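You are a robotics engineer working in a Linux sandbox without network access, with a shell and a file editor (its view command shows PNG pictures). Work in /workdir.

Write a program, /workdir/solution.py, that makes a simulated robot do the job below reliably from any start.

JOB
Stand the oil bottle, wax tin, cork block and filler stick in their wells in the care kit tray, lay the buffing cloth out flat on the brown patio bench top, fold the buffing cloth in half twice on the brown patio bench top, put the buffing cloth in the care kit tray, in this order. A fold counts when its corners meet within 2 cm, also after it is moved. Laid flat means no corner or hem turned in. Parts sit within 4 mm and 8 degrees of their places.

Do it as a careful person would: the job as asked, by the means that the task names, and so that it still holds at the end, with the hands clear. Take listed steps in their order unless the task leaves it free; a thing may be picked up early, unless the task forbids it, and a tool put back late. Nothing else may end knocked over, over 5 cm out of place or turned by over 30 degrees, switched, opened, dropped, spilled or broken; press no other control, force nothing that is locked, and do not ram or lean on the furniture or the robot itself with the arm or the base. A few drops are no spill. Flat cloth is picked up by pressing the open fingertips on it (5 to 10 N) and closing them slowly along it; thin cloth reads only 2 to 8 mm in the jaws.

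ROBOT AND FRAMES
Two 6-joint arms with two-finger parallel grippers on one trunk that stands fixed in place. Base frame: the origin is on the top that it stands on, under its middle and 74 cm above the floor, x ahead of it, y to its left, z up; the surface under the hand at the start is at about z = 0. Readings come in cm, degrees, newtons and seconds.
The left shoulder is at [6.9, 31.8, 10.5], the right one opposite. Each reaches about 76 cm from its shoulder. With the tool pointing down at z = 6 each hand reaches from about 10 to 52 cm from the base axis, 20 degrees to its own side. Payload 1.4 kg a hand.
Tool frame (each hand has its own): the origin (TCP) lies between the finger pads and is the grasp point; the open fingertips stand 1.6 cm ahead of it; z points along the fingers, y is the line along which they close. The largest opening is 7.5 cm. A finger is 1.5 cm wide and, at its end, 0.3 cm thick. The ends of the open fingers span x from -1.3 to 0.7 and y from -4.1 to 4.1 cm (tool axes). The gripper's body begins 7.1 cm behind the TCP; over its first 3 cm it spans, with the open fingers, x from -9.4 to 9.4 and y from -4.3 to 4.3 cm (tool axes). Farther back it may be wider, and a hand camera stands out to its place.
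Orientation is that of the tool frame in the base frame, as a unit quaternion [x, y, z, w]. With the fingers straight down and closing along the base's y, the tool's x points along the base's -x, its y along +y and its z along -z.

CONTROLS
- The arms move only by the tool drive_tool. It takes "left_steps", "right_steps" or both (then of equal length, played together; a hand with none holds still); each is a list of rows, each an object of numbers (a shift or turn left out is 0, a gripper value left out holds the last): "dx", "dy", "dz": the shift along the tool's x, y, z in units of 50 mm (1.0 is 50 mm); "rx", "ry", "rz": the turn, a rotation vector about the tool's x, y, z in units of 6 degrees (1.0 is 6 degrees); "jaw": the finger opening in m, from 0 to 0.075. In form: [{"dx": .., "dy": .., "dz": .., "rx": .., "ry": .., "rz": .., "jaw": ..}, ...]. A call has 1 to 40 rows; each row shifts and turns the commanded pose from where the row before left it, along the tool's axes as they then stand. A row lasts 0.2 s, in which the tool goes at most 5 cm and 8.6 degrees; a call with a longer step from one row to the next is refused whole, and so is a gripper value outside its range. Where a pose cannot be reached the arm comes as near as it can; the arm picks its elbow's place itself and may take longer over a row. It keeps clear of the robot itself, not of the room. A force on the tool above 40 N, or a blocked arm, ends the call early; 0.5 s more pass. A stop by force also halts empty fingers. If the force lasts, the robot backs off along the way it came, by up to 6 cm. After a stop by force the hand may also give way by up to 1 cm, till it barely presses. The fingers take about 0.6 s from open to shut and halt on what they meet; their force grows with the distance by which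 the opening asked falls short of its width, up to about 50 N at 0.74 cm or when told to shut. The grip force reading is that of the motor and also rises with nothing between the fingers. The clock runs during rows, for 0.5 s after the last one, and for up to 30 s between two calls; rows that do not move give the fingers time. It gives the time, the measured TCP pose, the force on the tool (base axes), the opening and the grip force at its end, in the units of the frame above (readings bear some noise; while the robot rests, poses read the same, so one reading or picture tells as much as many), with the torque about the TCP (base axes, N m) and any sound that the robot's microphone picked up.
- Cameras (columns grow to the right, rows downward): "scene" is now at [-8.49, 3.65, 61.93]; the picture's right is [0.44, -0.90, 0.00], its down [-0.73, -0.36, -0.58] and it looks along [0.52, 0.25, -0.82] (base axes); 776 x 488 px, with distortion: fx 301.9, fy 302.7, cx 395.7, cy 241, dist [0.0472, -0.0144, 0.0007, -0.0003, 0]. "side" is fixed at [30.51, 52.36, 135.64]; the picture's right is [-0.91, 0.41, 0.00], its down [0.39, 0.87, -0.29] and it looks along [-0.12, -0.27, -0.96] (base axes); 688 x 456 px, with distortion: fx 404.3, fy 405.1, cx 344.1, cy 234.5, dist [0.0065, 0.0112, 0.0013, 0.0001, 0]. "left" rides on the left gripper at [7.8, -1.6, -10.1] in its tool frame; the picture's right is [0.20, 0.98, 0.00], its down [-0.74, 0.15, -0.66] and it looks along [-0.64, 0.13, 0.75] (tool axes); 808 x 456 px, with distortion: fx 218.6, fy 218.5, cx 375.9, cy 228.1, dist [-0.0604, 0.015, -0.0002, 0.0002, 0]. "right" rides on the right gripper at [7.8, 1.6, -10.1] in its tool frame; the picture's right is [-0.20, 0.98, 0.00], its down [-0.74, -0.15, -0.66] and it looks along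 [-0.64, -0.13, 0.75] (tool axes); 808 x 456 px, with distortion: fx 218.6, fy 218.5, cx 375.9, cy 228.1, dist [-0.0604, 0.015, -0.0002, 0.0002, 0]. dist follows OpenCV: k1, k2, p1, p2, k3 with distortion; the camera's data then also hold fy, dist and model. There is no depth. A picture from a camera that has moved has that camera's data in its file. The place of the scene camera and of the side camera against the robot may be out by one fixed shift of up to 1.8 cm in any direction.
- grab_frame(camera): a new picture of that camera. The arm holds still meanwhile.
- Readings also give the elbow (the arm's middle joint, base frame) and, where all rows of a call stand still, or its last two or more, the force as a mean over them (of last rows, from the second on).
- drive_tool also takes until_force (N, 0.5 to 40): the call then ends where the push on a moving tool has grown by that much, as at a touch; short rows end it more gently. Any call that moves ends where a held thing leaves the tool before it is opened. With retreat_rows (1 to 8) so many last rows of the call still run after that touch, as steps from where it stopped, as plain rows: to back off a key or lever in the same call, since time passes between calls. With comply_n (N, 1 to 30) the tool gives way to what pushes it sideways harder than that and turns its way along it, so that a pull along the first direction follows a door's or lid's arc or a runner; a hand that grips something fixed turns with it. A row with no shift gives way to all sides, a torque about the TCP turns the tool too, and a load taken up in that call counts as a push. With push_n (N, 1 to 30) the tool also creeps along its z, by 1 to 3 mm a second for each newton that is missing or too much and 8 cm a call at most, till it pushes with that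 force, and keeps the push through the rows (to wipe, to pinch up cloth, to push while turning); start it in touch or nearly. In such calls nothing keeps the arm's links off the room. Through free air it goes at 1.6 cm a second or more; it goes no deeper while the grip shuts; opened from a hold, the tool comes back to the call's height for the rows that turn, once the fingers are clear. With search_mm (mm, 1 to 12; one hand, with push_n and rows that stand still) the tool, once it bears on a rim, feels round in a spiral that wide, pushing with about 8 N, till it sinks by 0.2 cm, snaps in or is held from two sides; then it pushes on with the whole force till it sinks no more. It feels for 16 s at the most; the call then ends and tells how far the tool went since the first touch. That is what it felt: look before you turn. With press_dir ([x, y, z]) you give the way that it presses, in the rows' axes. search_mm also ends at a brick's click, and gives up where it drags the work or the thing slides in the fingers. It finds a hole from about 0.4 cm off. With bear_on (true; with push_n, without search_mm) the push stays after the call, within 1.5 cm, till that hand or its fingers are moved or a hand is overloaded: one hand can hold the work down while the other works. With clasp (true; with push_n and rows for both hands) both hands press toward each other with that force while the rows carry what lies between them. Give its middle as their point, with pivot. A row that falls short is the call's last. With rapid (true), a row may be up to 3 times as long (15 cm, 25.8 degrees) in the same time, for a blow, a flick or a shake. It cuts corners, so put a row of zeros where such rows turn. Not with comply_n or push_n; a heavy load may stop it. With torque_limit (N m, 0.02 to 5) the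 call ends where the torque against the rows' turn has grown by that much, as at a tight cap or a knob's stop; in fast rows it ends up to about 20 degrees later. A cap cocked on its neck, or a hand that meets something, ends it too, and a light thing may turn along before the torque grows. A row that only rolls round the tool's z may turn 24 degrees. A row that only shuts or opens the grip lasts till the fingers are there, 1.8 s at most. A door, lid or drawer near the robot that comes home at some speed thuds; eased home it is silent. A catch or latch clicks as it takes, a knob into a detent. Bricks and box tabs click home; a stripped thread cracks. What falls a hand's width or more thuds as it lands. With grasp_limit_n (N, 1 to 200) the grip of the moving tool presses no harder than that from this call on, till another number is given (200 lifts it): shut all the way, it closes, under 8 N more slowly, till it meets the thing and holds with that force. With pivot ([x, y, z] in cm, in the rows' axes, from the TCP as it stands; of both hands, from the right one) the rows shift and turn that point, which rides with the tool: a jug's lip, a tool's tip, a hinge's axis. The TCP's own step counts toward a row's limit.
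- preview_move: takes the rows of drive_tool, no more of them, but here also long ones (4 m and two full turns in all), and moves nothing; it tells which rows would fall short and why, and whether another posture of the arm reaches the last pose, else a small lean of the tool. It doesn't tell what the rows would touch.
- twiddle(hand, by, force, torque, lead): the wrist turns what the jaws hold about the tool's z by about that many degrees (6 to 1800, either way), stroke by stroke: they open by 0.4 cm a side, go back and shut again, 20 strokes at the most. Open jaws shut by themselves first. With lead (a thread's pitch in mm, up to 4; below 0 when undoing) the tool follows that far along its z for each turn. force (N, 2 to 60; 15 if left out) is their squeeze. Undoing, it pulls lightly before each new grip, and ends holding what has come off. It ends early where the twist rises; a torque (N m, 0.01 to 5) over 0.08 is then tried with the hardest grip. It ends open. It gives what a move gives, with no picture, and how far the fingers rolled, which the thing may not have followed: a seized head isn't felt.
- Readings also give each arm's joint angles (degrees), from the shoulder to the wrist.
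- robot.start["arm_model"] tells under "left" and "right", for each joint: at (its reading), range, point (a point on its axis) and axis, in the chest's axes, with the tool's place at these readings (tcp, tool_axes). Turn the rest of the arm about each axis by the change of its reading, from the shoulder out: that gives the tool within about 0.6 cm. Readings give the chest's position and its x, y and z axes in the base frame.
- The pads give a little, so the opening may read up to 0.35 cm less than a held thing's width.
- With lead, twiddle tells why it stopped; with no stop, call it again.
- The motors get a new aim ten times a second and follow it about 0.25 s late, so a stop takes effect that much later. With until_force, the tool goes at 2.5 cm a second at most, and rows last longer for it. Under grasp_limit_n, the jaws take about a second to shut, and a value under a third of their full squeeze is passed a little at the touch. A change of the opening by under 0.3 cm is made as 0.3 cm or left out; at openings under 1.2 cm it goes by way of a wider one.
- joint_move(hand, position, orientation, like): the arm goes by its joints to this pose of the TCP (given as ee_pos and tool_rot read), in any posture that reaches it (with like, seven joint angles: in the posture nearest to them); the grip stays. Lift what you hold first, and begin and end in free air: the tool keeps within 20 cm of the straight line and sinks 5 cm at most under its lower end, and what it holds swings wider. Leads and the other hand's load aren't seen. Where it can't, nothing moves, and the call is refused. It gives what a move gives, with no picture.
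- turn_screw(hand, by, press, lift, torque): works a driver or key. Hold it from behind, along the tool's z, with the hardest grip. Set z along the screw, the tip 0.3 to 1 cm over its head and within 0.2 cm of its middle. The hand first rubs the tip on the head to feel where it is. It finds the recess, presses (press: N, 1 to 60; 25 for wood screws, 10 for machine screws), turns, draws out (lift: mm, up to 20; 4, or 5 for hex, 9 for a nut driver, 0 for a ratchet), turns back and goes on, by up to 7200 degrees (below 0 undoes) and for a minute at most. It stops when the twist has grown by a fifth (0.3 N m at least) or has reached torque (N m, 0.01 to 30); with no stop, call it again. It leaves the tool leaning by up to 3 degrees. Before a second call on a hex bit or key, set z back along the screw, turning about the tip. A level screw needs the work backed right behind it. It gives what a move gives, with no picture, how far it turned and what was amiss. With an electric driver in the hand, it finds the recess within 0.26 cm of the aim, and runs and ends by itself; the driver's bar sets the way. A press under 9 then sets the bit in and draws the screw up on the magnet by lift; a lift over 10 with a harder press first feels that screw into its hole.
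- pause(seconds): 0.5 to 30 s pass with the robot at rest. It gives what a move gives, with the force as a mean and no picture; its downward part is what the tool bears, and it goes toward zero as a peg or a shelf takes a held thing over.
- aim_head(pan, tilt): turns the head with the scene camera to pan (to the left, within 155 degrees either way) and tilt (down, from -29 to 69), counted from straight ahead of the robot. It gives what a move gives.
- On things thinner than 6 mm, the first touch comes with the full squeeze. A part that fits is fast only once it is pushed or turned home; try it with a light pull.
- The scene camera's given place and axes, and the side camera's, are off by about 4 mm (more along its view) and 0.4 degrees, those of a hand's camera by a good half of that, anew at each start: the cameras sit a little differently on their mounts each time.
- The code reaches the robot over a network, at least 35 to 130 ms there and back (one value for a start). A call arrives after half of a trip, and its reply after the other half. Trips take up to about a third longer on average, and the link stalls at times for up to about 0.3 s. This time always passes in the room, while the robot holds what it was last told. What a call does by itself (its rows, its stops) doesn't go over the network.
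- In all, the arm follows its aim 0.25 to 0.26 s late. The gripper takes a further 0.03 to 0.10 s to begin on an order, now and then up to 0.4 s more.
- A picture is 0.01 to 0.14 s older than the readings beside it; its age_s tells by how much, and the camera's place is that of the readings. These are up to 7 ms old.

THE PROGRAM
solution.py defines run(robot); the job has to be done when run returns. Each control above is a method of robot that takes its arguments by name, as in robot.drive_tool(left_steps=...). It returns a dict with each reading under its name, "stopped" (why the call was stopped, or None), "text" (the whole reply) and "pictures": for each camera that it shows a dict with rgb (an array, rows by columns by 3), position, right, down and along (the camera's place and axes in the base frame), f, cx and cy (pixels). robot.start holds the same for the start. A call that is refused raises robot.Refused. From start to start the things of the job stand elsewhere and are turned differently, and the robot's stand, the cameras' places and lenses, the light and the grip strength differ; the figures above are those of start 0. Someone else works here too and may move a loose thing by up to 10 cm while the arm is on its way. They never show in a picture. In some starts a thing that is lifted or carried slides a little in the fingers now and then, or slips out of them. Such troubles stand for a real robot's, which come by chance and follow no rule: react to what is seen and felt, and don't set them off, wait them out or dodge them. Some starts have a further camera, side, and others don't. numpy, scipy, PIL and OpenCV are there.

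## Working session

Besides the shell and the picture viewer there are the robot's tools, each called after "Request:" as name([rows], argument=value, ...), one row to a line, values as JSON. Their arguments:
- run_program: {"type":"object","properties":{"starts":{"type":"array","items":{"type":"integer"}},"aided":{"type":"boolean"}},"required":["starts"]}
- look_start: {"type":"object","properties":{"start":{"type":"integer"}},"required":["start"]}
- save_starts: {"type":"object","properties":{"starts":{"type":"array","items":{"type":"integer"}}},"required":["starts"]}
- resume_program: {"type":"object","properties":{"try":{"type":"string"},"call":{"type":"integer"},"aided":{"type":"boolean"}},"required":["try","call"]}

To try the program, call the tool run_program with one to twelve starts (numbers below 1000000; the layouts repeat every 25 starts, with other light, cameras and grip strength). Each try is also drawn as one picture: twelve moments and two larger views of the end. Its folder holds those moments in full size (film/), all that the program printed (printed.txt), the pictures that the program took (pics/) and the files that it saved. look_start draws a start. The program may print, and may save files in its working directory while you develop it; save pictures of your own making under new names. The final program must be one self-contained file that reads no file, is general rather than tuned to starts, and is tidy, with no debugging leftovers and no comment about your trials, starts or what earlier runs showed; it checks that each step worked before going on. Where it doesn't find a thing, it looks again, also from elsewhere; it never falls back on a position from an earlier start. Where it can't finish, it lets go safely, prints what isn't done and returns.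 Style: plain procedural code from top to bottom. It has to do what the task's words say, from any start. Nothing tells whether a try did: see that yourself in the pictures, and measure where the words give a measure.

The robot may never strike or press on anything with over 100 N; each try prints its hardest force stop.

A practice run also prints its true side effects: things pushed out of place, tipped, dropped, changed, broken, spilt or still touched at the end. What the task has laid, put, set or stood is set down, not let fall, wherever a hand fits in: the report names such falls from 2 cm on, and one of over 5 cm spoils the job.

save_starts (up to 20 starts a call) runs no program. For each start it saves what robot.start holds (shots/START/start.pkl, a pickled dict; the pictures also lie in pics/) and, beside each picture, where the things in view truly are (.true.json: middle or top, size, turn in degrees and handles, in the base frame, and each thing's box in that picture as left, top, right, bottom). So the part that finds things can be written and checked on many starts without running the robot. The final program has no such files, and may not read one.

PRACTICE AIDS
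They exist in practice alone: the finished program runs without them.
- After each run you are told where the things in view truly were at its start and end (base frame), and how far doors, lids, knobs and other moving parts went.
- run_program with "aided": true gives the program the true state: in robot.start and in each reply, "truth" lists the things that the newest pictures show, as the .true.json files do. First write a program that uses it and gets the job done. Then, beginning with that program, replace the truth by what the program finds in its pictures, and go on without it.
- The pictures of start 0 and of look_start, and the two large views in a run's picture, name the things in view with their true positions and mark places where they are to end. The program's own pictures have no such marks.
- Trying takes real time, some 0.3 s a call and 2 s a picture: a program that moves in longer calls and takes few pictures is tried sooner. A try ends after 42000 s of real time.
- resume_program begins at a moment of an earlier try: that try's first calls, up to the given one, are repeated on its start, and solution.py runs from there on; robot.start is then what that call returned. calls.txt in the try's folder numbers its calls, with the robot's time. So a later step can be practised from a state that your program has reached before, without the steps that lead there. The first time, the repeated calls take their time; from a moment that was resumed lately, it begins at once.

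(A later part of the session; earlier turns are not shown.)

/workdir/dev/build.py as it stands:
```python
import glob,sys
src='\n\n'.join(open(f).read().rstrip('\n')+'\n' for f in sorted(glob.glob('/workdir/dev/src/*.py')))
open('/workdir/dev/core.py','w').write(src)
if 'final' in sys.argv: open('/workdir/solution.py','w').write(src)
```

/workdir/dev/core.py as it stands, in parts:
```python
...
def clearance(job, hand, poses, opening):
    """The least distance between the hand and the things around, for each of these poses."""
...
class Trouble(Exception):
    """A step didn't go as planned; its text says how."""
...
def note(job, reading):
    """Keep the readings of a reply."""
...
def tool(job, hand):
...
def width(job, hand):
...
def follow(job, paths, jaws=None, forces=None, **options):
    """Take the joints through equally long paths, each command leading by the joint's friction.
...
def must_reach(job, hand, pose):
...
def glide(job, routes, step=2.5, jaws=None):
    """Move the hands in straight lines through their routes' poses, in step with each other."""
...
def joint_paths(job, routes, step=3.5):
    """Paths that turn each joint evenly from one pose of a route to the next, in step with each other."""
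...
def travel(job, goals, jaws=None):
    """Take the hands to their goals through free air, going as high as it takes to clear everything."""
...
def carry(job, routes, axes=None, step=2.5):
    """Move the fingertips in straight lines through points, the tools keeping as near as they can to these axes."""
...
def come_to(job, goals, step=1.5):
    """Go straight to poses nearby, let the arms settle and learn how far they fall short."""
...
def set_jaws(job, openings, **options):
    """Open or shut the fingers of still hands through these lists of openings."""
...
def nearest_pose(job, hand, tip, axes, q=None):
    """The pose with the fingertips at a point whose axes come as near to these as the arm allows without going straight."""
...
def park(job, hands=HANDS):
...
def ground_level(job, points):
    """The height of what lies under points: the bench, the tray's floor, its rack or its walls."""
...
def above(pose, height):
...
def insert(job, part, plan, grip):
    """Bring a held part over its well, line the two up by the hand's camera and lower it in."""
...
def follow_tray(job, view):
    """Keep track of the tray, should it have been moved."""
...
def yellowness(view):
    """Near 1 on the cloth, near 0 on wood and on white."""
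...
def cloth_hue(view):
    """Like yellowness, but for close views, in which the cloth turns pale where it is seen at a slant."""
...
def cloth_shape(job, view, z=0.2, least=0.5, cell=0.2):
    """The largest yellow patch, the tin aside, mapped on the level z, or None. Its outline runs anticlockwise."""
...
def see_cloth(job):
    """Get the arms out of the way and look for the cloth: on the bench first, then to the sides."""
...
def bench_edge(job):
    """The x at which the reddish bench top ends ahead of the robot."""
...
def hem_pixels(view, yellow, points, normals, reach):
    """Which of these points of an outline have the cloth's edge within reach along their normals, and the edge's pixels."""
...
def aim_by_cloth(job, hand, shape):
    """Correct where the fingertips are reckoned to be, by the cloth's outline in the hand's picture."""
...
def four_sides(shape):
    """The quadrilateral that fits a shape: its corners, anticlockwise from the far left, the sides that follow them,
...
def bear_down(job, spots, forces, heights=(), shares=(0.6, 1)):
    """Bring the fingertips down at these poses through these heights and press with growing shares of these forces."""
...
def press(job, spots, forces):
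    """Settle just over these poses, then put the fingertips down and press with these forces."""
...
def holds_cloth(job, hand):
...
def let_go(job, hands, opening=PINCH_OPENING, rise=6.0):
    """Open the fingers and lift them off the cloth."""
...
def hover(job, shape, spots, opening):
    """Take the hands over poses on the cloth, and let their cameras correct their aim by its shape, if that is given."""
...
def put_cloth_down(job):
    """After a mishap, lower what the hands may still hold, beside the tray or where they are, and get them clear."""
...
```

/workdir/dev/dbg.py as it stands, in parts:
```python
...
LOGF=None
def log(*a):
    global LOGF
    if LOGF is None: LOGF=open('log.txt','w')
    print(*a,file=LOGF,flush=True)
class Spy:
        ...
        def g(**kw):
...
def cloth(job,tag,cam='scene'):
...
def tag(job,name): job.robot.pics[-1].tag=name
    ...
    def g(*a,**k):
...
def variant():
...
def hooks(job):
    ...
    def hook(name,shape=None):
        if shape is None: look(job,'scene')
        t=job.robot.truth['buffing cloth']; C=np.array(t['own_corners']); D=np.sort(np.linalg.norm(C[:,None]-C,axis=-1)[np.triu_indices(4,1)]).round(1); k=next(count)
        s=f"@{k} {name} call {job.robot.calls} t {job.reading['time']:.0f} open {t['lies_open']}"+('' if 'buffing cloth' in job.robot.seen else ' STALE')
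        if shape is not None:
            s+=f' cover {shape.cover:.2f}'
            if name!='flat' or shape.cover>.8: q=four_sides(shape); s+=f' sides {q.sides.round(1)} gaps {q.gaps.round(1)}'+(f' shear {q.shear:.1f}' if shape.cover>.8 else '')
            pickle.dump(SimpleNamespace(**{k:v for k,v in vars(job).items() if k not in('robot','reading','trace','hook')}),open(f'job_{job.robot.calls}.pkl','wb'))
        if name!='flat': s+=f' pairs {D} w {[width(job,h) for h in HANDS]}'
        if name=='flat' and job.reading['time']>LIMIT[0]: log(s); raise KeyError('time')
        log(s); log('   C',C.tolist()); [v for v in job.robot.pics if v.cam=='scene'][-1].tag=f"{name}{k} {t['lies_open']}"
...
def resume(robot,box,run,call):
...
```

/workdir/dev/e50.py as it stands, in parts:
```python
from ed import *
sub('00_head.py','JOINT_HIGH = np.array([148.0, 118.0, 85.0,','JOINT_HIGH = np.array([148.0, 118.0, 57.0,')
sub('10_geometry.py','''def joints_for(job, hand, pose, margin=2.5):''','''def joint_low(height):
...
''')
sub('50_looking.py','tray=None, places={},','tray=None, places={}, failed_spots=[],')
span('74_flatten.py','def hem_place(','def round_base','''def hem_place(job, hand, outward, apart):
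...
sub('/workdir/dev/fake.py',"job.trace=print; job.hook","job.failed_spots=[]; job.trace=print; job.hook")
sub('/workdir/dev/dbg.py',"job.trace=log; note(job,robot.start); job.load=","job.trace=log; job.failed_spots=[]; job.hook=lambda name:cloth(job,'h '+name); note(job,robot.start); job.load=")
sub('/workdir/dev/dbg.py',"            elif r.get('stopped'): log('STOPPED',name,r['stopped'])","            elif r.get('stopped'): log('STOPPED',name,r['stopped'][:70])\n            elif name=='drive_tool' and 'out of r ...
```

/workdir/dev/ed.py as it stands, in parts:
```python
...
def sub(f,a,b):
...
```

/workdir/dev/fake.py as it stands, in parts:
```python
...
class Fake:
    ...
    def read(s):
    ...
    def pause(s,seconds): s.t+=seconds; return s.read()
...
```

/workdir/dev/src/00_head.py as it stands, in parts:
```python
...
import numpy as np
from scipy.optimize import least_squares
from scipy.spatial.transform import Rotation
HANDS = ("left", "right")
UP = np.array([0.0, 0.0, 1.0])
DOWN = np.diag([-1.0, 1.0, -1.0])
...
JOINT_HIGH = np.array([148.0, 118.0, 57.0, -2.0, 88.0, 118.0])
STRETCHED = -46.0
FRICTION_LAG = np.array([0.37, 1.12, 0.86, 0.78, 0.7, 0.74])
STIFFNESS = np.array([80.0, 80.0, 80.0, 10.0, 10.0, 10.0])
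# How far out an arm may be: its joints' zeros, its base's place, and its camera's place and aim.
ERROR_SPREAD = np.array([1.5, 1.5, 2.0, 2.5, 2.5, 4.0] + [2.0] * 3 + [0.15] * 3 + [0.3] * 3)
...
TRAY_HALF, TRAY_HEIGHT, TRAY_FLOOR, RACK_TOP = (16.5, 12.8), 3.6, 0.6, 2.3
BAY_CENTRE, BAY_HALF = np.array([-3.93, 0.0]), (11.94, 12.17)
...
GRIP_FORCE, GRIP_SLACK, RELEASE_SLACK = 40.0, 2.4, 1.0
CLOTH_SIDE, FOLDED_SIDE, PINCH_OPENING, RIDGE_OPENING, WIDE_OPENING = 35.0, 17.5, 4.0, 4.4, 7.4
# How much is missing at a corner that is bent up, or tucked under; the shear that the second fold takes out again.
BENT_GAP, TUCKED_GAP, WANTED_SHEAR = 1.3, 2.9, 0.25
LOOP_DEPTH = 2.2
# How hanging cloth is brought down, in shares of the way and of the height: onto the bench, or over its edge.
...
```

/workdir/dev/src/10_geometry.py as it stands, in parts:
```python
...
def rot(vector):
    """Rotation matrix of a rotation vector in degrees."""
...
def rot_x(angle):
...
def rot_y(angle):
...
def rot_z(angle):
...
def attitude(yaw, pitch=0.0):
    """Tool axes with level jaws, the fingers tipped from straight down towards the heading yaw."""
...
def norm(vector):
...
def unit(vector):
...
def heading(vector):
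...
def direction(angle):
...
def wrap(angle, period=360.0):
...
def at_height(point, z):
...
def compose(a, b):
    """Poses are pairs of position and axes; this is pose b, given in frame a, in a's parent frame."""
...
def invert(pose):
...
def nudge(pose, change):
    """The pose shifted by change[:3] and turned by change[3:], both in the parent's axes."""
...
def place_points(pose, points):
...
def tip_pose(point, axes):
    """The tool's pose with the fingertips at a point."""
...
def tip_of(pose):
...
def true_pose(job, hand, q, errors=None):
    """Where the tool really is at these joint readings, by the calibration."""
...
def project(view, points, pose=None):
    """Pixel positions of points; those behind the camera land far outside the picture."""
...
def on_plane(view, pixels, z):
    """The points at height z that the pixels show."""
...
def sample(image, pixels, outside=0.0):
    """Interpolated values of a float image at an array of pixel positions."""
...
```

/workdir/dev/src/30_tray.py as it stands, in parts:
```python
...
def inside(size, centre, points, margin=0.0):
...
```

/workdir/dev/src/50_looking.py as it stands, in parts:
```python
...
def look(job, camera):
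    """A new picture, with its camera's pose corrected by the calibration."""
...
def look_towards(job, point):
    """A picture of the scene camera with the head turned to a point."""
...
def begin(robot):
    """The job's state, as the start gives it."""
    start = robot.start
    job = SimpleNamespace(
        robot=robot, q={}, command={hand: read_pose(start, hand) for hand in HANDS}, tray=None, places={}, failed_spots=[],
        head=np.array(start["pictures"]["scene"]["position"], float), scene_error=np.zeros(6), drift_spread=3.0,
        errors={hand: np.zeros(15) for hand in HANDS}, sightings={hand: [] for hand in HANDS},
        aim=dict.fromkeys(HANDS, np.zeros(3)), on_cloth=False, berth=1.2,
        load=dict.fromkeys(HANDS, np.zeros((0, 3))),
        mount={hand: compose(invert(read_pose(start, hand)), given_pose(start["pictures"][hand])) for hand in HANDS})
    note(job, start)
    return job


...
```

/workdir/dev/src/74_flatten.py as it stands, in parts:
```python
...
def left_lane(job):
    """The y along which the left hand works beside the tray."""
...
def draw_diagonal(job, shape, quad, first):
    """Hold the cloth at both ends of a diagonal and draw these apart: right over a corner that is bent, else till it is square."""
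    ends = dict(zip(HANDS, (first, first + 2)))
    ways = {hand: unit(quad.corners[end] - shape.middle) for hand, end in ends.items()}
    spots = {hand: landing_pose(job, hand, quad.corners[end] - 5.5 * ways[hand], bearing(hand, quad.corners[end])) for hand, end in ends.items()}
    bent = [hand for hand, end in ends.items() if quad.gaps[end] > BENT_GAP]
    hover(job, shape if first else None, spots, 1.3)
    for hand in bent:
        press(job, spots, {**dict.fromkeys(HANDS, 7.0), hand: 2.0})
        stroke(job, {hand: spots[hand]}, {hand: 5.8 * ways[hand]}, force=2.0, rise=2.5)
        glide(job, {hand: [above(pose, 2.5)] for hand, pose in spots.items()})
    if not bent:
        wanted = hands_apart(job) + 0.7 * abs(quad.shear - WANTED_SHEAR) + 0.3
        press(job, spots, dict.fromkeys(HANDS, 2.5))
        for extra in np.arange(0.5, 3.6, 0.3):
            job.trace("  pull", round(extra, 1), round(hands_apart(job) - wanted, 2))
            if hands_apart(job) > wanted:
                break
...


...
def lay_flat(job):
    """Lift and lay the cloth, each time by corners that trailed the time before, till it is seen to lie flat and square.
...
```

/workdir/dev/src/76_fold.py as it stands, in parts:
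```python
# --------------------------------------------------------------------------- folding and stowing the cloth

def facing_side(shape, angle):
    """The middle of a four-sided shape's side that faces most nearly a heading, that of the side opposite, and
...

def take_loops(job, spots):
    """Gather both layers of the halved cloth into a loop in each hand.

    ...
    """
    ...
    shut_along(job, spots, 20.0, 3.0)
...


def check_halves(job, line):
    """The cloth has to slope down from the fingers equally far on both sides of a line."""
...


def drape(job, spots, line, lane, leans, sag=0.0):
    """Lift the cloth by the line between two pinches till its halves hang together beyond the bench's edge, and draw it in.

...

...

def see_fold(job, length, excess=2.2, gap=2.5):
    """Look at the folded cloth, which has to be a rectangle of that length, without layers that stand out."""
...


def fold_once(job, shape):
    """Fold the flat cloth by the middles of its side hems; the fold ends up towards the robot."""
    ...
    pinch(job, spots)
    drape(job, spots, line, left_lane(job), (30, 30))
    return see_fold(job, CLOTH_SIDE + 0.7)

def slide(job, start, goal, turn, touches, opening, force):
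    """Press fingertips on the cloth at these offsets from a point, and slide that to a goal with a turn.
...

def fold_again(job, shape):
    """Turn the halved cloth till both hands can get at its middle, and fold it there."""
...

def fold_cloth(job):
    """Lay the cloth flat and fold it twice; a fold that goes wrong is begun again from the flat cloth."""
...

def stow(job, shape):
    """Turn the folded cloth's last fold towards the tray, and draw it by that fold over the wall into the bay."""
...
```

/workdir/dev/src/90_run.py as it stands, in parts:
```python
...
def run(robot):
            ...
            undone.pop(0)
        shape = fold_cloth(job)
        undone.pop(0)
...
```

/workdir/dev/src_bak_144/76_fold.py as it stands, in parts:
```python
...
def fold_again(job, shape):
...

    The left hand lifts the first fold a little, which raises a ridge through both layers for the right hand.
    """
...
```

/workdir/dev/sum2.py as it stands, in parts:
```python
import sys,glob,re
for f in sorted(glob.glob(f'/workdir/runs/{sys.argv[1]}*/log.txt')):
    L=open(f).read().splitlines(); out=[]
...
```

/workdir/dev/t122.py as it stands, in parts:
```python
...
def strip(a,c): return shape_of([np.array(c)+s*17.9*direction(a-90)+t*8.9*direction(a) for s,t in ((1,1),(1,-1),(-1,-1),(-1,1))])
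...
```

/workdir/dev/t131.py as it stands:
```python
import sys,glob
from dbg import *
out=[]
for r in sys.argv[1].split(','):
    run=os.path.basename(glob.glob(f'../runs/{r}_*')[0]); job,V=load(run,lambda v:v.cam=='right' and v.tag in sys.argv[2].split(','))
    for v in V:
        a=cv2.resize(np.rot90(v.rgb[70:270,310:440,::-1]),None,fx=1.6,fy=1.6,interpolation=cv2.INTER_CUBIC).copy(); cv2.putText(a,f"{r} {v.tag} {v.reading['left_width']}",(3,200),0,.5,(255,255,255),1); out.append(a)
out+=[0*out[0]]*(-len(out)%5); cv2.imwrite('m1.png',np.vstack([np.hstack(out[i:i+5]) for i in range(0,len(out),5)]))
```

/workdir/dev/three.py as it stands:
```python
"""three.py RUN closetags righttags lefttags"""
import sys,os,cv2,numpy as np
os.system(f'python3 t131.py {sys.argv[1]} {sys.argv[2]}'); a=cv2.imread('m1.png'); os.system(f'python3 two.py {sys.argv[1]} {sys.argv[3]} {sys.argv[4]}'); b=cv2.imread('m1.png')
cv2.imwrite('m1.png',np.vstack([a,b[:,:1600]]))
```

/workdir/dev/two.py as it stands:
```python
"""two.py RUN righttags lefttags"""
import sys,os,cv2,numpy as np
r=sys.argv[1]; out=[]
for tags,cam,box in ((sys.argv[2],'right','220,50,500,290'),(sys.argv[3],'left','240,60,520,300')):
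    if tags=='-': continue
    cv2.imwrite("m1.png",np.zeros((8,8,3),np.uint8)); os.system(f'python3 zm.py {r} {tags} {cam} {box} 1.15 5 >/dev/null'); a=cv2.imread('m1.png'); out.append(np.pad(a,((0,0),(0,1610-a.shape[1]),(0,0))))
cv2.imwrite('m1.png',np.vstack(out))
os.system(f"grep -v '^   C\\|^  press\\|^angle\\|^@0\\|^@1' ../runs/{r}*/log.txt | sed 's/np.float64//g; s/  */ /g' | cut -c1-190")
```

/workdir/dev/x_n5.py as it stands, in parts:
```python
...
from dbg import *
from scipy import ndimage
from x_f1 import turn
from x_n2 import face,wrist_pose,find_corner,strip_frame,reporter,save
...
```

View /workdir/dev/m1.png

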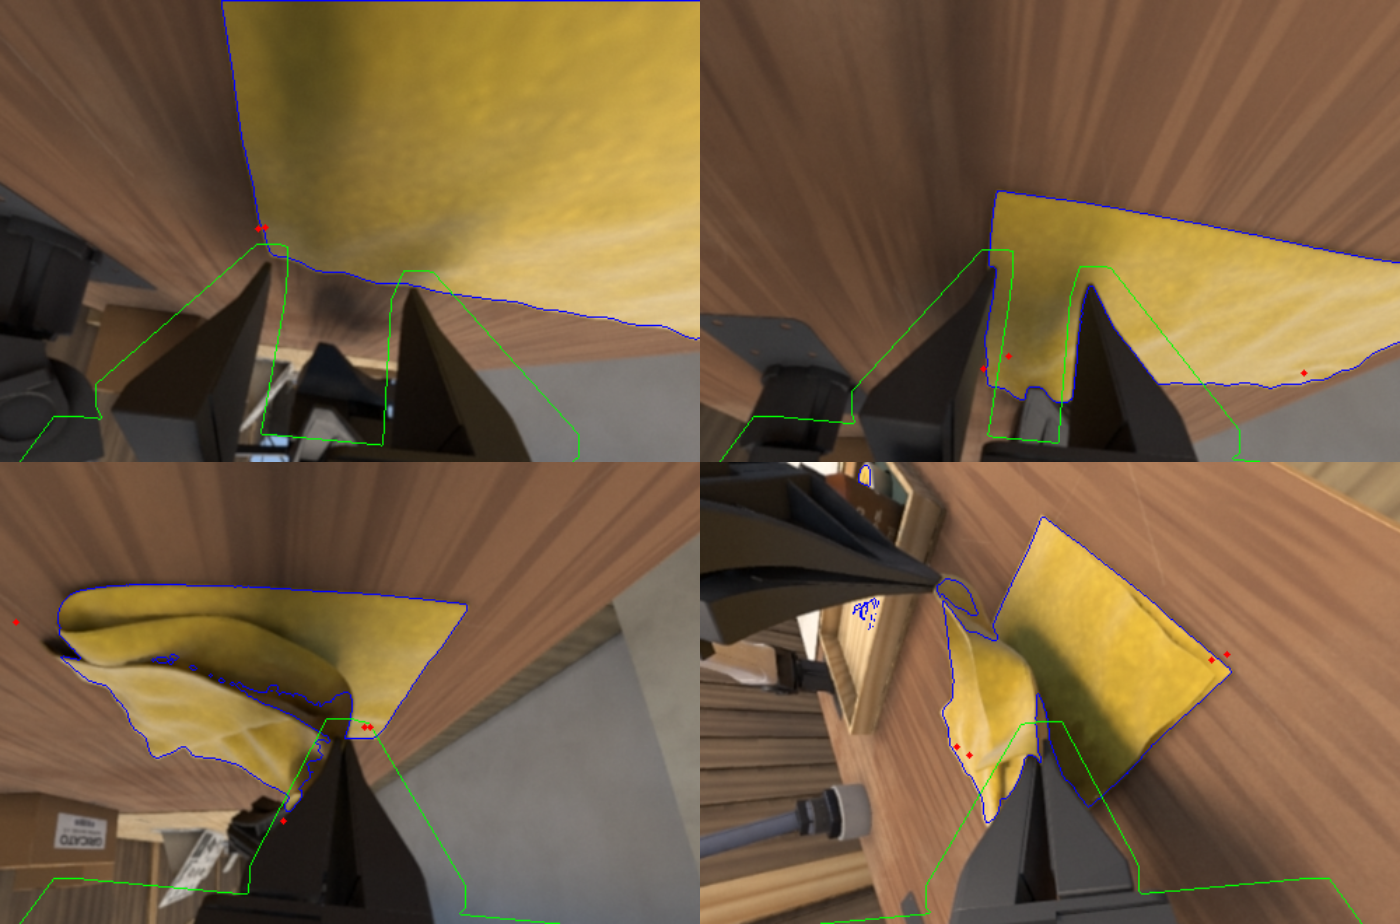

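```bash
cd /workdir/dev; cat ed.py; python3 - <<'E'
s=open('src/76_fold.py').read()
def cut(s,a,b): i=s.index(a); j=s.index(b,i) if b else len(s); return s[:i]+s[j:]
s=cut(s,'def take_loops','def check_halves')
s=cut(s,'def fold_again',None).rstrip()+'\n'
s=s.replace('folding and stowing the cloth','the first fold')
i,j=s.index('def drape'),s.index('def see_fold')
s=s[:i]+'''def drape(job, spots, line):
    """Lift the cloth by the line between two pinches till its halves hang together beyond the bench's edge, and draw it in."""
    first, apart = tip_of(spots["left"])[:2], norm((tip_of(spots["left"]) - tip_of(spots["right"]))[:2])
    edge, lane = job.edge, left_lane(job)

    def move(stops):
        routes = {hand: [] for hand in HANDS}
        for (point, z, share), hand in itertools.product(stops, HANDS):
            angle = line + share * (-89 - line)
            tip = at_height(point + (hand == "right") * (apart + 0.3 + 0.7 * share) * direction(angle), z)
            axes = rot(at_height(30 * share * direction(angle), 0)) @ rot_z(angle - line) @ spots[hand][1]
            routes[hand].append(nearest_pose(job, hand, tip, axes, job.q[hand]))
        follow(job, joint_paths(job, routes, 2))

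    if not all(holds_cloth(job, hand) for hand in HANDS):
        raise Trouble("the fingers don't get hold of the cloth's middle")
    move([(first, 7, 0)])
    check_halves(job, line)
    move([(first + way * ((46, lane) - first), z, share) for way, z, share in ((0, 11, 0.2), (0.1, 15, 0.5), (0.3, 19, 0.8), (1, 20, 1))])
    move([((edge + 1.5, lane), 20, 1)])
    note(job, job.robot.pause(seconds=1))
    job.hook("hang")
    move([((x, lane), z, 1) for x, z in ((edge + 1.5, 11), (edge - 4, 10), (edge - 21, 9), (29, 4.5))])
    set_jaws(job, dict.fromkeys(HANDS, [PINCH_OPENING]))
    carry(job, {hand: [tip_of(tool(job, hand)) + (0, side, 5), tip_of(tool(job, hand)) + (3, 4 * side, 9)]
                for hand, side in zip(HANDS, (1, -1))}, step=2)


'''+s[j:]
s=s.replace('drape(job, spots, line, left_lane(job), (30, 30))','drape(job, spots, line)')
open('src/76_fold.py','w').write(s)
h=open('src/00_head.py').read()
h=h.replace('CLOTH_SIDE, FOLDED_SIDE, PINCH_OPENING, RIDGE_OPENING, WIDE_OPENING = 35.0, 17.5, 4.0, 4.4, 7.4','CLOTH_SIDE, FOLDED_SIDE, PINCH_OPENING, RIDGE_OPENING, ARCH_OPENING, SIDE_OPENING = 35.0, 17.5, 4.0, 4.4, 6.4, 4.5')
h=h.replace('''# How much is missing at a corner that is bent up, or tucked under; the shear that the second fold takes out again.
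BENT_GAP, TUCKED_GAP, WANTED_SHEAR = 1.3, 2.9, 0.25
LOOP_DEPTH = 2.2''','''# How much is missing at a corner that is bent up, or tucked under.
BENT_GAP, TUCKED_GAP = 1.3, 2.9
# Where the halved cloth lies for the second fold, and how hard the fingers bear down to move more than its top layer.
STRIP_PLACE, LAYERS_FORCE = np.array([40.6, -19.0]), 12.0''')
open('src/00_head.py','w').write(h)
f=open('src/74_flatten.py').read().replace(' - WANTED_SHEAR',''); open('src/74_flatten.py','w').write(f)
E
cat > src/78_flip.py <<'E'
# --------------------------------------------------------------------------- the second fold


def turn_strip(job, shape):
    """Slide the halved cloth round till it lies lengthwise between the arms, with its fold to the left."""
    fold, hems, angle = facing_side(shape, 180)
    for _ in range(5):
        middle, turn = (fold + hems) / 2, wrap(89 - angle)
        if abs(turn) < 3.5 and np.all(np.abs(STRIP_PLACE - middle) < (1.3, 1.6)):
            return shape
        slide(job, middle, STRIP_PLACE + 0.6 * unit(STRIP_PLACE - middle), 1.03 * turn,
              {hand: 3 * direction(angle) + 12 * direction(angle + side) for hand, side in zip(HANDS, (-90, 90))}, 0, 5.0)
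        shape = see_fold(job, CLOTH_SIDE + 0.7)
        fold, hems, angle = facing_side(shape, 115)
    raise Trouble("the halved cloth doesn't turn as it should")


def strip_layout(shape):
    """The turned strip's axes, and its corners at the fold and at the open side, the nearer one first."""
    angle, corners = facing_side(shape, 90)[2], np.c_[four_sides(shape).corners, np.zeros(4)]
    along, across, _ = rot_z(angle - 90).T
    closed, open_ = ([corners[np.argmax(corners @ (end + side))] - 0.25 * (end + side) for end in (-along, along)] for side in (across, -across))
    return SimpleNamespace(angle=angle, along=along, across=across, closed=closed, open=open_)


def find_corner(job, hand, guess, outward):
    """Where a hand's camera sees a corner of the cloth whose two edges face these ways."""
    view, corner = look(job, hand), at_height(guess, 0.3)
    yellow = cloth_hue(view)
    for reach, (facing, sideways) in itertools.product((4.2, 1.2), (outward, outward[::-1])):
        points = corner - np.linspace(1, 6, 13)[:, None] * sideways
        found, pixels = hem_pixels(view, yellow, points, np.tile(facing, (len(points), 1)), reach)
        job.trace("    edge", found.sum(), end="")
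        if found.sum() > 2:
            corner = corner + facing * np.median((on_plane(view, pixels, 0.3) - corner) @ facing)
    job.trace("  corner", hand, ((corner - guess) @ np.transpose(outward)).round(2))
    return at_height(corner, 0)


def side_pose(job, strip, tip, opening=SIDE_OPENING):
    """The right hand on its side, pointing across the strip, with its lower fingertip at a point."""
    wanted = axes = rot(66 * strip.along) @ attitude(strip.angle - 90) @ rot_y(-2)
    for _ in range(2):
        position, axes = nearest_pose(job, "right", tip + (opening / 2 + 0.3) * axes[:, 1], wanted, job.q["right"])
    return position, axes


def lower_tip(job):
    pose = tool(job, "right")
    return tip_of(pose) - (width(job, "right") / 2 + 0.3) * pose[1][:, 1]


def find_arch(job, strip, guess):
    """Where the open side's hems stand off the bench, and how high, as the right hand sees it with its lower fingertip down."""
    view, tip = look(job, "right"), lower_tip(job)
    yellow, offsets, steps = cloth_hue(view), np.arange(-4, 4.5, 0.1), np.arange(0, 4, 0.04)

    def distances(start, way):
        hits = sample(yellow, project(view, start + offsets[:, None, None] * strip.along + steps[:-1, None] * way)) > 0.5
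        return steps[np.argmax(np.c_[hits, np.ones(len(offsets))], axis=1)]

    hem = tip + (0.6 + np.percentile(distances(tip + 0.6 * strip.across, strip.across)[15:-15], 30)) * strip.across
    heights = ndimage.white_tophat(distances(hem - 0.6 * UP, UP), 35, mode="nearest")
    heights = ndimage.uniform_filter1d(np.minimum(heights, 0.7), 17) * (np.abs(offsets - (guess - tip) @ strip.along) < 2)
    return hem + offsets[heights.argmax()] * strip.along, heights.max()


def ease_off(job, spots):
    """Take the weight off pressed fingertips bit by bit before they rise, so that they don't drag the cloth along."""
    heights, shares = (0.1, 0.1, 0.1, 0.1, 0.5, 1.2, 2.2, 3.2, 4, 4), np.r_[0.7, 0.45, 0.2, np.zeros(7)]
    follow(job, {hand: [must_reach(job, hand, above(pose, z)) for z in heights] for hand, pose in spots.items()},
           forces=dict.fromkeys(spots, shares * LAYERS_FORCE))


def take_open_corner(job, shape, strip):
    """Take both layers of the near open corner by their faces; gives how far the cloth's end stands out from the fingers.

    The left hand gathers them into an arch, under which the right hand slips its lower finger.
    """
    def arch_pose(corner):
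        return tip_pose(corner + 4.6 * along + 2.8 * across, attitude(strip.angle - 180, 38))

    along, across, corner = strip.along, strip.across, strip.open[0]
    hem, inward = corner + 4.2 * along, across - 0.4 * along
    travel(job, {"left": above(arch_pose(corner), 3), "right": side_pose(job, strip, hem - 4 * across + 4 * UP)},
           {"left": ARCH_OPENING, "right": SIDE_OPENING})
    note(job, job.robot.pause(seconds=0.5))
    aim_by_cloth(job, "right", shape)
    corner = corner + (find_corner(job, "left", corner, (-across, -along)) - corner) @ along * along
    come_to(job, {"right": side_pose(job, strip, hem - 3 * across + UP)})
    glide(job, {"right": [side_pose(job, strip, hem - 2.4 * across - UP)]}, 0.6)
    for attempt in range(4):
        spots, opening = {"left": arch_pose(corner + attempt * (0.15 * along - 0.3 * across))}, ARCH_OPENING + 0.3 * attempt
        press(job, spots, {"left": LAYERS_FORCE})
        set_jaws(job, {"left": [opening - 1.8]}, grasp_limit_n=200)
        mouth, height = find_arch(job, strip, hem + 0.4 * along)
        job.trace("  arch", ((mouth - hem) @ np.c_[along, across, UP]).round(2), round(height, 2))
        job.hook("open")
        if height > 0.35:
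            break
        set_jaws(job, {"left": [opening - 1, opening, opening + 0.3]})
        ease_off(job, spots)
    else:
        raise Trouble("the open side doesn't come off the bench")
    mouth = at_height(mouth - 0.2 * along, mouth[2] - 0.3)
    for depth in (-1.4, -0.8, -0.3):
        come_to(job, {"right": side_pose(job, strip, mouth + depth * inward)})
    glide(job, {"right": [side_pose(job, strip, mouth + 1.6 * inward + 0.15 * UP)]}, 0.4)
    job.hook("in")
    ease_off(job, spots)
    deep = mouth + 2.2 * inward + 0.3 * UP
    glide(job, {"right": [side_pose(job, strip, deep)]}, 0.5)
    job.hook("deep")
    overhang = (lower_tip(job) - find_corner(job, "right", strip.open[0], (-along, -across))) @ along
    shares = np.linspace(0, 1, 9)[1:]
    follow(job, {"right": [must_reach(job, "right", side_pose(job, strip, deep + 1.2 * share * UP, SIDE_OPENING * (1 - share))) for share in shares]},
           {"right": np.maximum(SIDE_OPENING * (1.125 - shares), 1.3)})
    set_jaws(job, {"right": [0]}, grasp_limit_n=200)
    job.trace("  overhang", round(overhang, 2))
    job.hook("shut")
    return overhang


def scoop(job, spots, gathered):
    """Press the fingertips down, one on the cloth and one beside it, sweep its edge up between them and ease off to shut them."""
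    press(job, spots, dict.fromkeys(spots, LAYERS_FORCE))
    set_jaws(job, dict.fromkeys(spots, [gathered]), grasp_limit_n=200)
    bear_down(job, spots, dict.fromkeys(spots, 3.0), (), (2, 1, 1))
    set_jaws(job, dict.fromkeys(spots, [0]))


def take_closed_corner(job, strip):
    """Scoop up the strip's near end with the left hand, next to the fold."""
    def spot(corner, opening):
        return tip_pose(corner + (opening / 2 - 0.6) * strip.along - strip.across, rot(-6 * strip.across) @ attitude(strip.angle - 180, 16))

    corner = strip.closed[0]
    for opening in (4.1, 4.5, 4.9, 5.3):
        follow(job, joint_paths(job, {"left": [nudge(spot(corner, opening), (*(3.5 * UP - 3 * strip.across), 0, 0, 0))]}), {"left": opening})
        note(job, job.robot.pause(seconds=0.5))
        corner = find_corner(job, "left", corner, (strip.across, -strip.along))
        spots = {"left": spot(corner, opening)}
        scoop(job, spots, 1.2)
        job.hook("lshut")
        if width(job, "left") > 0.15:
            return
        bear_down(job, spots, {"left": 0.0}, (0.1, 0.1), (0,))
        carry(job, {"left": [tip_of(spots["left"]) + 3 * UP]})
    raise Trouble("the fingers don't get hold of the halved cloth's end")


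def wrist_pose(job, hand, tip, wrist):
    """The pose with the fingertips at a point and the wrist's three joints at these angles."""
    arm = least_squares(lambda arm: tip_of(true_pose(job, hand, np.r_[arm, wrist])) - tip, job.q[hand][:3]).x
    return true_pose(job, hand, np.r_[arm, wrist])


def turn_over(job, strip, overhang):
    """Carry the strip's near end over in an arc, turning the right hand with it, and lay its corners on the far ones."""
    along, across = strip.along, strip.across
    first, wrist = {hand: tip_of(tool(job, hand)) for hand in HANDS}, job.q["right"][3:].copy()
    corners = {"left": strip.closed[1] - 2.5 * along, "right": strip.open[1] - 2.5 * along}
    offsets = {"left": -3 * along - across, "right": 1.4 * across - (overhang + 0.9) * along}

    def move(stops):
        routes = {hand: [] for hand in HANDS}
        for way, z, turned in stops:
            left, right = (at_height(first[hand] + way * (corners[hand] + offsets[hand] - first[hand]), z) for hand in HANDS)
            routes["left"].append(nearest_pose(job, "left", left - 0.5 * way ** 8 * UP, attitude(strip.angle - 180, 16 + 10 * way), job.q["left"]))
            routes["right"].append(wrist_pose(job, "right", right, wrist + turned * (np.array([-4, 45 + 48 * (1 - turned), -116]) - wrist)))
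        follow(job, joint_paths(job, routes, 2))
        job.hook("arc")
        if min(width(job, hand) for hand in HANDS) < 0.08:
            raise Trouble("the cloth has slipped out of the fingers")

    move([(0.02, 4.5, 0.05)])
    move([(0.04, 9.2, 0.25), (0.15, 11.5, 0.45), (0.4, 11.3, 0.62), (0.65, 9.4, 0.8), (0.88, 6.4, 0.95)])
    note(job, job.robot.pause(seconds=0.5))
    corners["left"] = find_corner(job, "left", corners["left"], (along, across))
    corners["right"] = find_corner(job, "right", strip.open[1] + corners["left"] - strip.closed[1], (along, -across))
    move([(1, 1.7, 1)])
    # The left hand's fingers sweep their corner out flat while the right hand still holds the cloth.
    set_jaws(job, {"left": [1.6]})
    tip = tip_of(tool(job, "left"))
    carry(job, {"left": [tip + 4 * along - 0.8 * across, tip + 5 * along + 3 * UP]}, step=1)
    carry(job, {"left": [tip + 3 * across + 8 * UP]}, step=2)
    job.hook("swept")
    set_jaws(job, {"right": [1.4]})
    tip = tip_of(tool(job, "right"))
    follow(job, joint_paths(job, {"right": [wrist_pose(job, "right", tip - back * across + rise * UP, job.q["right"][3:])
                                            for back, rise in ((3.5, 1), (6, 6))]}, 1))
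    job.hook("end")


def fold_again(job, shape):
    """Lay the halved cloth's one end on the other; the new fold ends up towards the robot."""
    shape = turn_strip(job, shape)
    strip, job.berth = strip_layout(shape), CLOSE_BERTH
    try:
        overhang = take_open_corner(job, shape, strip)
        take_closed_corner(job, strip)
        turn_over(job, strip, overhang)
    finally:
        job.berth = BERTH
    return see_fold(job, FOLDED_SIDE, 3.0, 2.5)


def fold_cloth(job):
    """Lay the cloth flat and fold it twice; a fold that goes wrong is begun again from the flat cloth."""
    job.edge, job.on_cloth = bench_edge(job), True
    for _ in range(6):
        shape = lay_flat(job)
        try:
            return fold_again(job, fold_once(job, shape))
        except Trouble as trouble:
            job.trace("TROUBLE", trouble)
            problem = trouble
            put_cloth_down(job)
    raise Trouble(problem)
E
cat > src/80_stow.py <<'E'
# --------------------------------------------------------------------------- stowing the cloth


def see_bay(job):
    """The folded cloth's shape and the pose of the tray's bay."""
    park(job)
    view = look_towards(job, job.tray[0] - (0, 10, 0))
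    shape = cloth_shape(job, view, 0.8, 0.78)
    view.hidden = cv2.dilate(yellowness(view), np.ones((7, 7))) > 0.9
    follow_tray(job, view)
    job.hook("stow", shape)
    return shape or see_cloth(job), compose(job.tray, (at_height(BAY_CENTRE, 0), np.eye(3)))


def take_fold(job, shape, fold, angle):
    """Scoop up a fold that faces a heading with the left hand; the tool leans so that both fingertips bear."""
    tip = at_height(fold - 1.6 * direction(angle), 0.37 + ground_level(job, at_height(fold, 0)))
    spots = {"left": nearest_pose(job, "left", tip, rot(at_height(7 * direction(angle + 90), 0)) @ attitude(angle - 90))}
    if clearance(job, "left", [spots["left"]], 6.0)[0] < 0.8:
        raise Trouble("there is no room for the fingers beside the fold")
    hover(job, shape, spots, 6.0)
    scoop(job, spots, 1.5)
    job.hook("sshut")
    if not holds_cloth(job, "left"):
        raise Trouble("the fingers don't get hold of the folded cloth")


def stow(job):
    """Turn the folded cloth's last fold towards the tray, and draw it by that fold over the wall into the bay."""
    angle, wall, problem = 180.0, -TRAY_HALF[1], "the cloth doesn't come to lie in the bay"
    for _ in range(10):
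        try:
            shape, bay = see_bay(job)
            if inside(BAY_HALF, (0, 0), place_points(invert(bay), np.c_[shape.outline, np.zeros(len(shape.outline))]), 0.3).all():
                return
            fold, hems, angle = facing_side(shape, angle)
            (x, y, _), turn = place_points(invert(bay), at_height(fold, 0)), wrap(heading(bay[1][:, 1]) - angle)
            if y < wall and (abs(turn) > 10 or abs(x) > 3 or y > wall - 4):
                slide(job, (fold + hems) / 2, place_points(bay, (0, wall - 15, 0))[:2], 1.12 * turn, {"right": np.zeros(2)}, 7.5, 6.0)
                angle += turn
                continue
            take_fold(job, shape if y < wall else None, fold, angle)
            route = [(x, y - 2.6, 3.5), (0, wall - 3, 6), (0, wall + 4, 6), (0, wall + 9, 3)] if y < wall else []
            carry(job, {"left": place_points(bay, route + [(0, 5.7, 2), (0, 6.4, 1.2)])}, {"left": bay[1] @ rot_x(-20) @ DOWN}, 2)
            job.hook("sin")
            let_go(job, ["left"], 4.5)
        except Trouble as trouble:
            job.trace("TROUBLE", trouble)
            problem = trouble
            let_go(job, [hand for hand in HANDS if tip_of(tool(job, hand))[2] < 10] or ["left"], 3.5)
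    raise Trouble(problem)
E
python3 - <<'E'
from ed import *
sub('00_head.py','from scipy.optimize','from scipy import ndimage\nfrom scipy.optimize')
sub('00_head.py','STRETCHED = -46.0\n','STRETCHED = -46.0\n# The room that the arms keep between their generously drawn outlines: in general, and while they work hand in hand.\nBERTH, CLOSE_BERTH = 1.2, -5.0\n')
sub('50_looking.py','berth=1.2','berth=BERTH')
sub('90_run.py','shape = fold_cloth(job)','fold_cloth(job)'); sub('90_run.py','stow(job, shape)','stow(job)')
E
grep -A4 "^def inside" src/30_tray.py; grep -A3 "^def nudge" src/10_geometry.py; python3 build.py
python3 - <<'E'
s=open('/workdir/dev/dbg.py').read()
s=s.replace('''def log(*a):
    global LOGF
    if LOGF is None: LOGF=open('log.txt','w')
    print(*a,file=LOGF,flush=True)''','''def log(*a,**k):
    global LOGF
    if LOGF is None: LOGF=open('log.txt','w')
    print(*a,file=LOGF,flush=True,**k)''')
s=s.replace('''        if shape is None: look(job,'scene')
        t=job.robot.truth['buffing cloth']; C''','''        if name in('open','in','deep','shut','lshut','arc','swept','end'):
            if name=='open': tag(job,name); C=corners(job); o=np.argsort(-C[:,0]); job.order=[*sorted(o[:2],key=lambda k:C[k,2]),*sorted(o[2:],key=lambda k:-C[k,2])]
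            else:
                if name in('lshut','arc','swept'): look(job,'left',name)
                look(job,'right',name)
            C=corners(job)[job.order]; t=tip_of(tool(job,'right'))
            return log('#',name.ljust(6),'B',C[0],'rel',*(C[1:]-C[0]).round(1),'MAX %.1f'%max(norm(a-b) for a in C for b in C),'| held-tip',*(C[2:]-t).round(1),'z %.1f'%t[2],'w',[width(job,h) for h in HANDS],'' if 'buffing cloth' in job.robot.seen else 'STALE')
        if name in('sshut','sin'): look(job,'left',name)
        if shape is None: look(job,'scene')
        t=job.robot.truth['buffing cloth']; C''')
open('/workdir/dev/dbg.py','w').write(s)
E
cat > x_m1.py <<'E'
import sys; sys.path.insert(0,'/workdir/dev')
from dbg import *
@guarded
def run(robot,box):
    v=variant(); g=lambda k,d:getattr(v,k,d); job=resume(robot,box,v.run,v.call)
    shape=see_cloth(job); job.hook('fold',shape)
    F=core.facing_side; first=[1]
    core.facing_side=lambda shape,angle:F(shape,g('angle',180) if first and first.pop() else angle)
    fold_again(job,shape)
    if g('stow',1): stow(job)
    log('END',job.reading['time'])
E
cp x_m1.py ../solution.py; echo "run='125_start130',call=7,angle=115" > queue.txt
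```

```text
"""edit helpers"""
def sub(f,a,b):
    f='/workdir/dev/src/'+f if '/' not in f else f
    s=open(f).read(); assert s.count(a)>=1,(f,a); open(f,'w').write(s.replace(a,b))
def span(f,a,b,new):
    """replace from the start of a up to the start of b (None: the end)"""
    f='/workdir/dev/src/'+f if '/' not in f else f
    s=open(f).read(); i=s.index(a); j=s.index(b,i+1) if b else len(s); open(f,'w').write(s[:i]+new+s[j:])
def inside(size, centre, points, margin=0.0):
    offset = points[..., :2] - centre
    if len(size) == 1:
        return np.linalg.norm(offset, axis=-1) < size[0] - margin
    return np.all(np.abs(offset) < np.array(size) - margin, axis=-1)
def nudge(pose, change):
    """The pose shifted by change[:3] and turned by change[3:], both in the parent's axes."""
    return pose[0] + change[:3], rot(change[3:6]) @ pose[1]
```

```bash
cd /workdir/dev; python3 - <<'E'
from ed import *
sub('80_stow.py','np.zeros(len(shape.outline))]), 0.3)','np.zeros(len(shape.outline))]), -0.3)')
E
python3 build.py; cat > lg.py <<'E'
"""lg.py RUNPREFIX [from-regex]: compact log"""
import sys,glob,re
for f in sorted(glob.glob(f'/workdir/runs/{sys.argv[1]}*/log.txt')):
    on=len(sys.argv)<3; print('==',f.split('/')[-2])
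    for l in open(f):
        on=on or re.search(sys.argv[2],l)
        if on and not re.match(r'   C|  press|  pinch|  pull|aim|tray|hold|apart',l): print(re.sub(r'\[ ','[',re.sub(r' +',' ',l.rstrip())).replace('np.float64','').replace(' ]',']')[:175])
E
```

```text
(no output)
```

Request:
resume_program(try="163_start130", call=357, aided=true)

```text
start 130: the program ran to its end; ended at 759 s after 49 calls; force stops 0; side effects: ck cloth is still touched; picture: runs/187_start130/film.png
truly, at the start (base frame, cm): worktop oil bottle middle [50.2, 34.7, 5.2], turned 119.0 degrees; wax tin middle [39.8, -10.5, 1.9], turned -20.0 degrees; cork block middle [54.2, 0.0, 1.9], turned 137.0 degrees; filler stick middle [59.3, 22.9, 3.4], turned 0.0 degrees; buffing cloth middle [9.4, 66.1, 2.1], its own corners [[22.5, 68.5, 0.4], [10.2, 70.7, 0.1], [-3.1, 69.0, 0.1], [5.3, 56.1, 0.1]], 20% lying open; brown patio bench top top [27.0, -15.0, 0.0], turned -90.0 degrees; care kit tray top [28.6, 17.0, 0.6], turned -90.0 degrees; care kit tray middle [32.5, 17.0, 1.8], turned 90.0 degrees
truly, at the end (base frame, cm): worktop oil bottle middle [44.7, 8.1, 5.8], turned 55.0 degrees; wax tin middle [44.5, 14.8, 2.5], turned -19.0 degrees; cork block middle [44.6, 21.9, 2.5], turned -90.0 degrees; filler stick middle [44.7, 26.8, 4.0], turned -13.0 degrees; buffing cloth middle [38.5, -18.8, 0.8], its own corners [[21.7, -25.9, 5.2], [55.1, -27.3, 0.3], [55.8, -27.7, 0.2], [22.9, -26.3, 4.3]], 48% lying open; brown patio bench top top [27.0, -15.0, 0.0], turned -90.0 degrees; care kit tray top [28.6, 17.0, 0.6], turned -90.0 degrees; care kit tray middle [32.5, 17.0, 1.8], turned 90.0 degrees; care kit carton middle [4.5, -61.0, 5.5], turned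 96.0 degrees
```

```bash
cd /workdir/dev; python3 lg.py 187; python3 three.py 187 open,in,deep,shut arc,swept,end lshut,swept,sshut,sin >/dev/null
```

```text
== 187_start130
VARIANT run='125_start130',call=7,angle=115
@0 fold call 1 t 678 open 0.52 cover 0.54 sides [36.2 18.1 36.3 17.9] gaps [0.3 0.3 0.7 0.5] pairs [0.4 0.7 34.7 35. 35.3 35.6] w [0.0, 0.0]
@1 fold call 9 t 704 open 0.51 cover 0.53 sides [36. 17.8 36.4 17.8] gaps [0.2 0.2 0.5 0.5] pairs [0.4 0.6 34.7 35. 35.2 35.5] w [0.0, 0.0]
 edge 6 edge 10 edge 11 edge 9 corner left [3.83 0.03]
 arch [-1.24 -0.59 0.32] 0.57
# open B [56.5 -28.8 0.3] rel [-0.7 0.4 0.1] [-34.1 2. -0.1] [-33.9 2.1 -0.2] MAX 34.2 | held-tip [-3.7 1.2 -2.5] [-3.5 1.3 -2.6] z 2.7 w [4.39, 4.51]
# in B [56.5 -28.8 0.3] rel [-0.7 0.4 0.1] [-34.2 2.1 0.3] [-33.9 2.3 0.1] MAX 34.3 | held-tip [-2.1 -2. -2.1] [-1.8 -1.8 -2.3] z 2.7 w [4.42, 4.51]
# deep B [56.5 -28.8 0.3] rel [-0.7 0.4 0.1] [-35.2 2.4 0.5] [-34.5 2.3 0.4] MAX 35.3 | held-tip [-2.9 -2.4 -1.9] [-2.2 -2.5 -2.] z 2.7 w [4.72, 4.53]
 edge 8 edge 1 edge 13 edge 1 corner right [0.95 0.]
 overhang 2.94
# shut B [56.4 -28.8 0.3] rel [-0.6 0.4 0.1] [-34.9 2.7 2.4] [-33.7 2.5 1.6] MAX 35.1 | held-tip [-2.4 -1.5 1.2] [-1.2 -1.7 0.4] z 1.5 w [4.72, 0.26]
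 edge 13 edge 6 edge 13 edge 6 corner left [-1.21 0.8]
STOPPED drive_tool stopped in row 3 (left hand): the held thing left the tool; the commanded pose is now the measured one
# lshut B [55.8 -27.7 0.2] rel [-0.7 0.4 0.1] [-34.1 1.4 2.8] [-32.9 1.2 1.9] MAX 34.2 | held-tip [-2.4 -1.5 1.3] [-1.2 -1.7 0.4] z 1.7 w [0.4, 0.26]
SHORT ["right hand out of reach, approached as far as the arm can: row 4 (row 4: the arm would meet the robot's body; short by 0.5 cm and 1.0 degrees)"] [[24.0, -11.0, 6.0], [
FAILED in run
 try: f(Spy(robot),box)
 ~^^^^^^^^^^^^^^^^
 File "solution.py", line 9, in run
 fold_again(job,shape)
 ~~~~~~~~~~^^^^^^^^^^^
 File "/workdir/dev/core.py", line 2305, in fold_again
 turn_over(job, strip, overhang)
 ~~~~~~~~~^^^^^^^^^^^^^^^^^^^^^^
 File "/workdir/dev/core.py", line 2279, in turn_over
 move([(0.02, 4.5, 0.05)])
 ~~~~^^^^^^^^^^^^^^^^^^^^^
 File "/workdir/dev/core.py", line 2274, in move
 follow(job, joint_paths(job, routes, 2))
 ~~~~~~^^^^^^^^^^^^^^^^^^^^^^^^^^^^^^^^^^
 File "/workdir/dev/core.py", line 688, in follow
 send(job, commands, jaws, **options)
 ~~~~^^^^^^^^^^^^^^^^^^^^^^^^^^^^^^^^
 File "/workdir/dev/core.py", line 655, in send
 raise Trouble(problem)
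core.Trouble: right hand out of reach, approached as far as the arm can: row 4 (row 4: the arm would meet the robot's body; short by 0.5 cm and 1.0 degrees)
Traceback (most recent call last):
  File "/workdir/dev/zm.py", line 9, in <module>
    mont(ims,int(sys.argv[6]),1,'/workdir/dev/m1.png',lab)
    ~~~~^^^^^^^^^^^^^^^^^^^^^^^^^^^^^^^^^^^^^^^^^^^^^^^^^^
  File "/workdir/dev/mont.py", line 5, in mont
    h=max(i.shape[0] for i in ims); w=max(i.shape[1] for i in ims)
ValueError: max() iterable argument is empty
```

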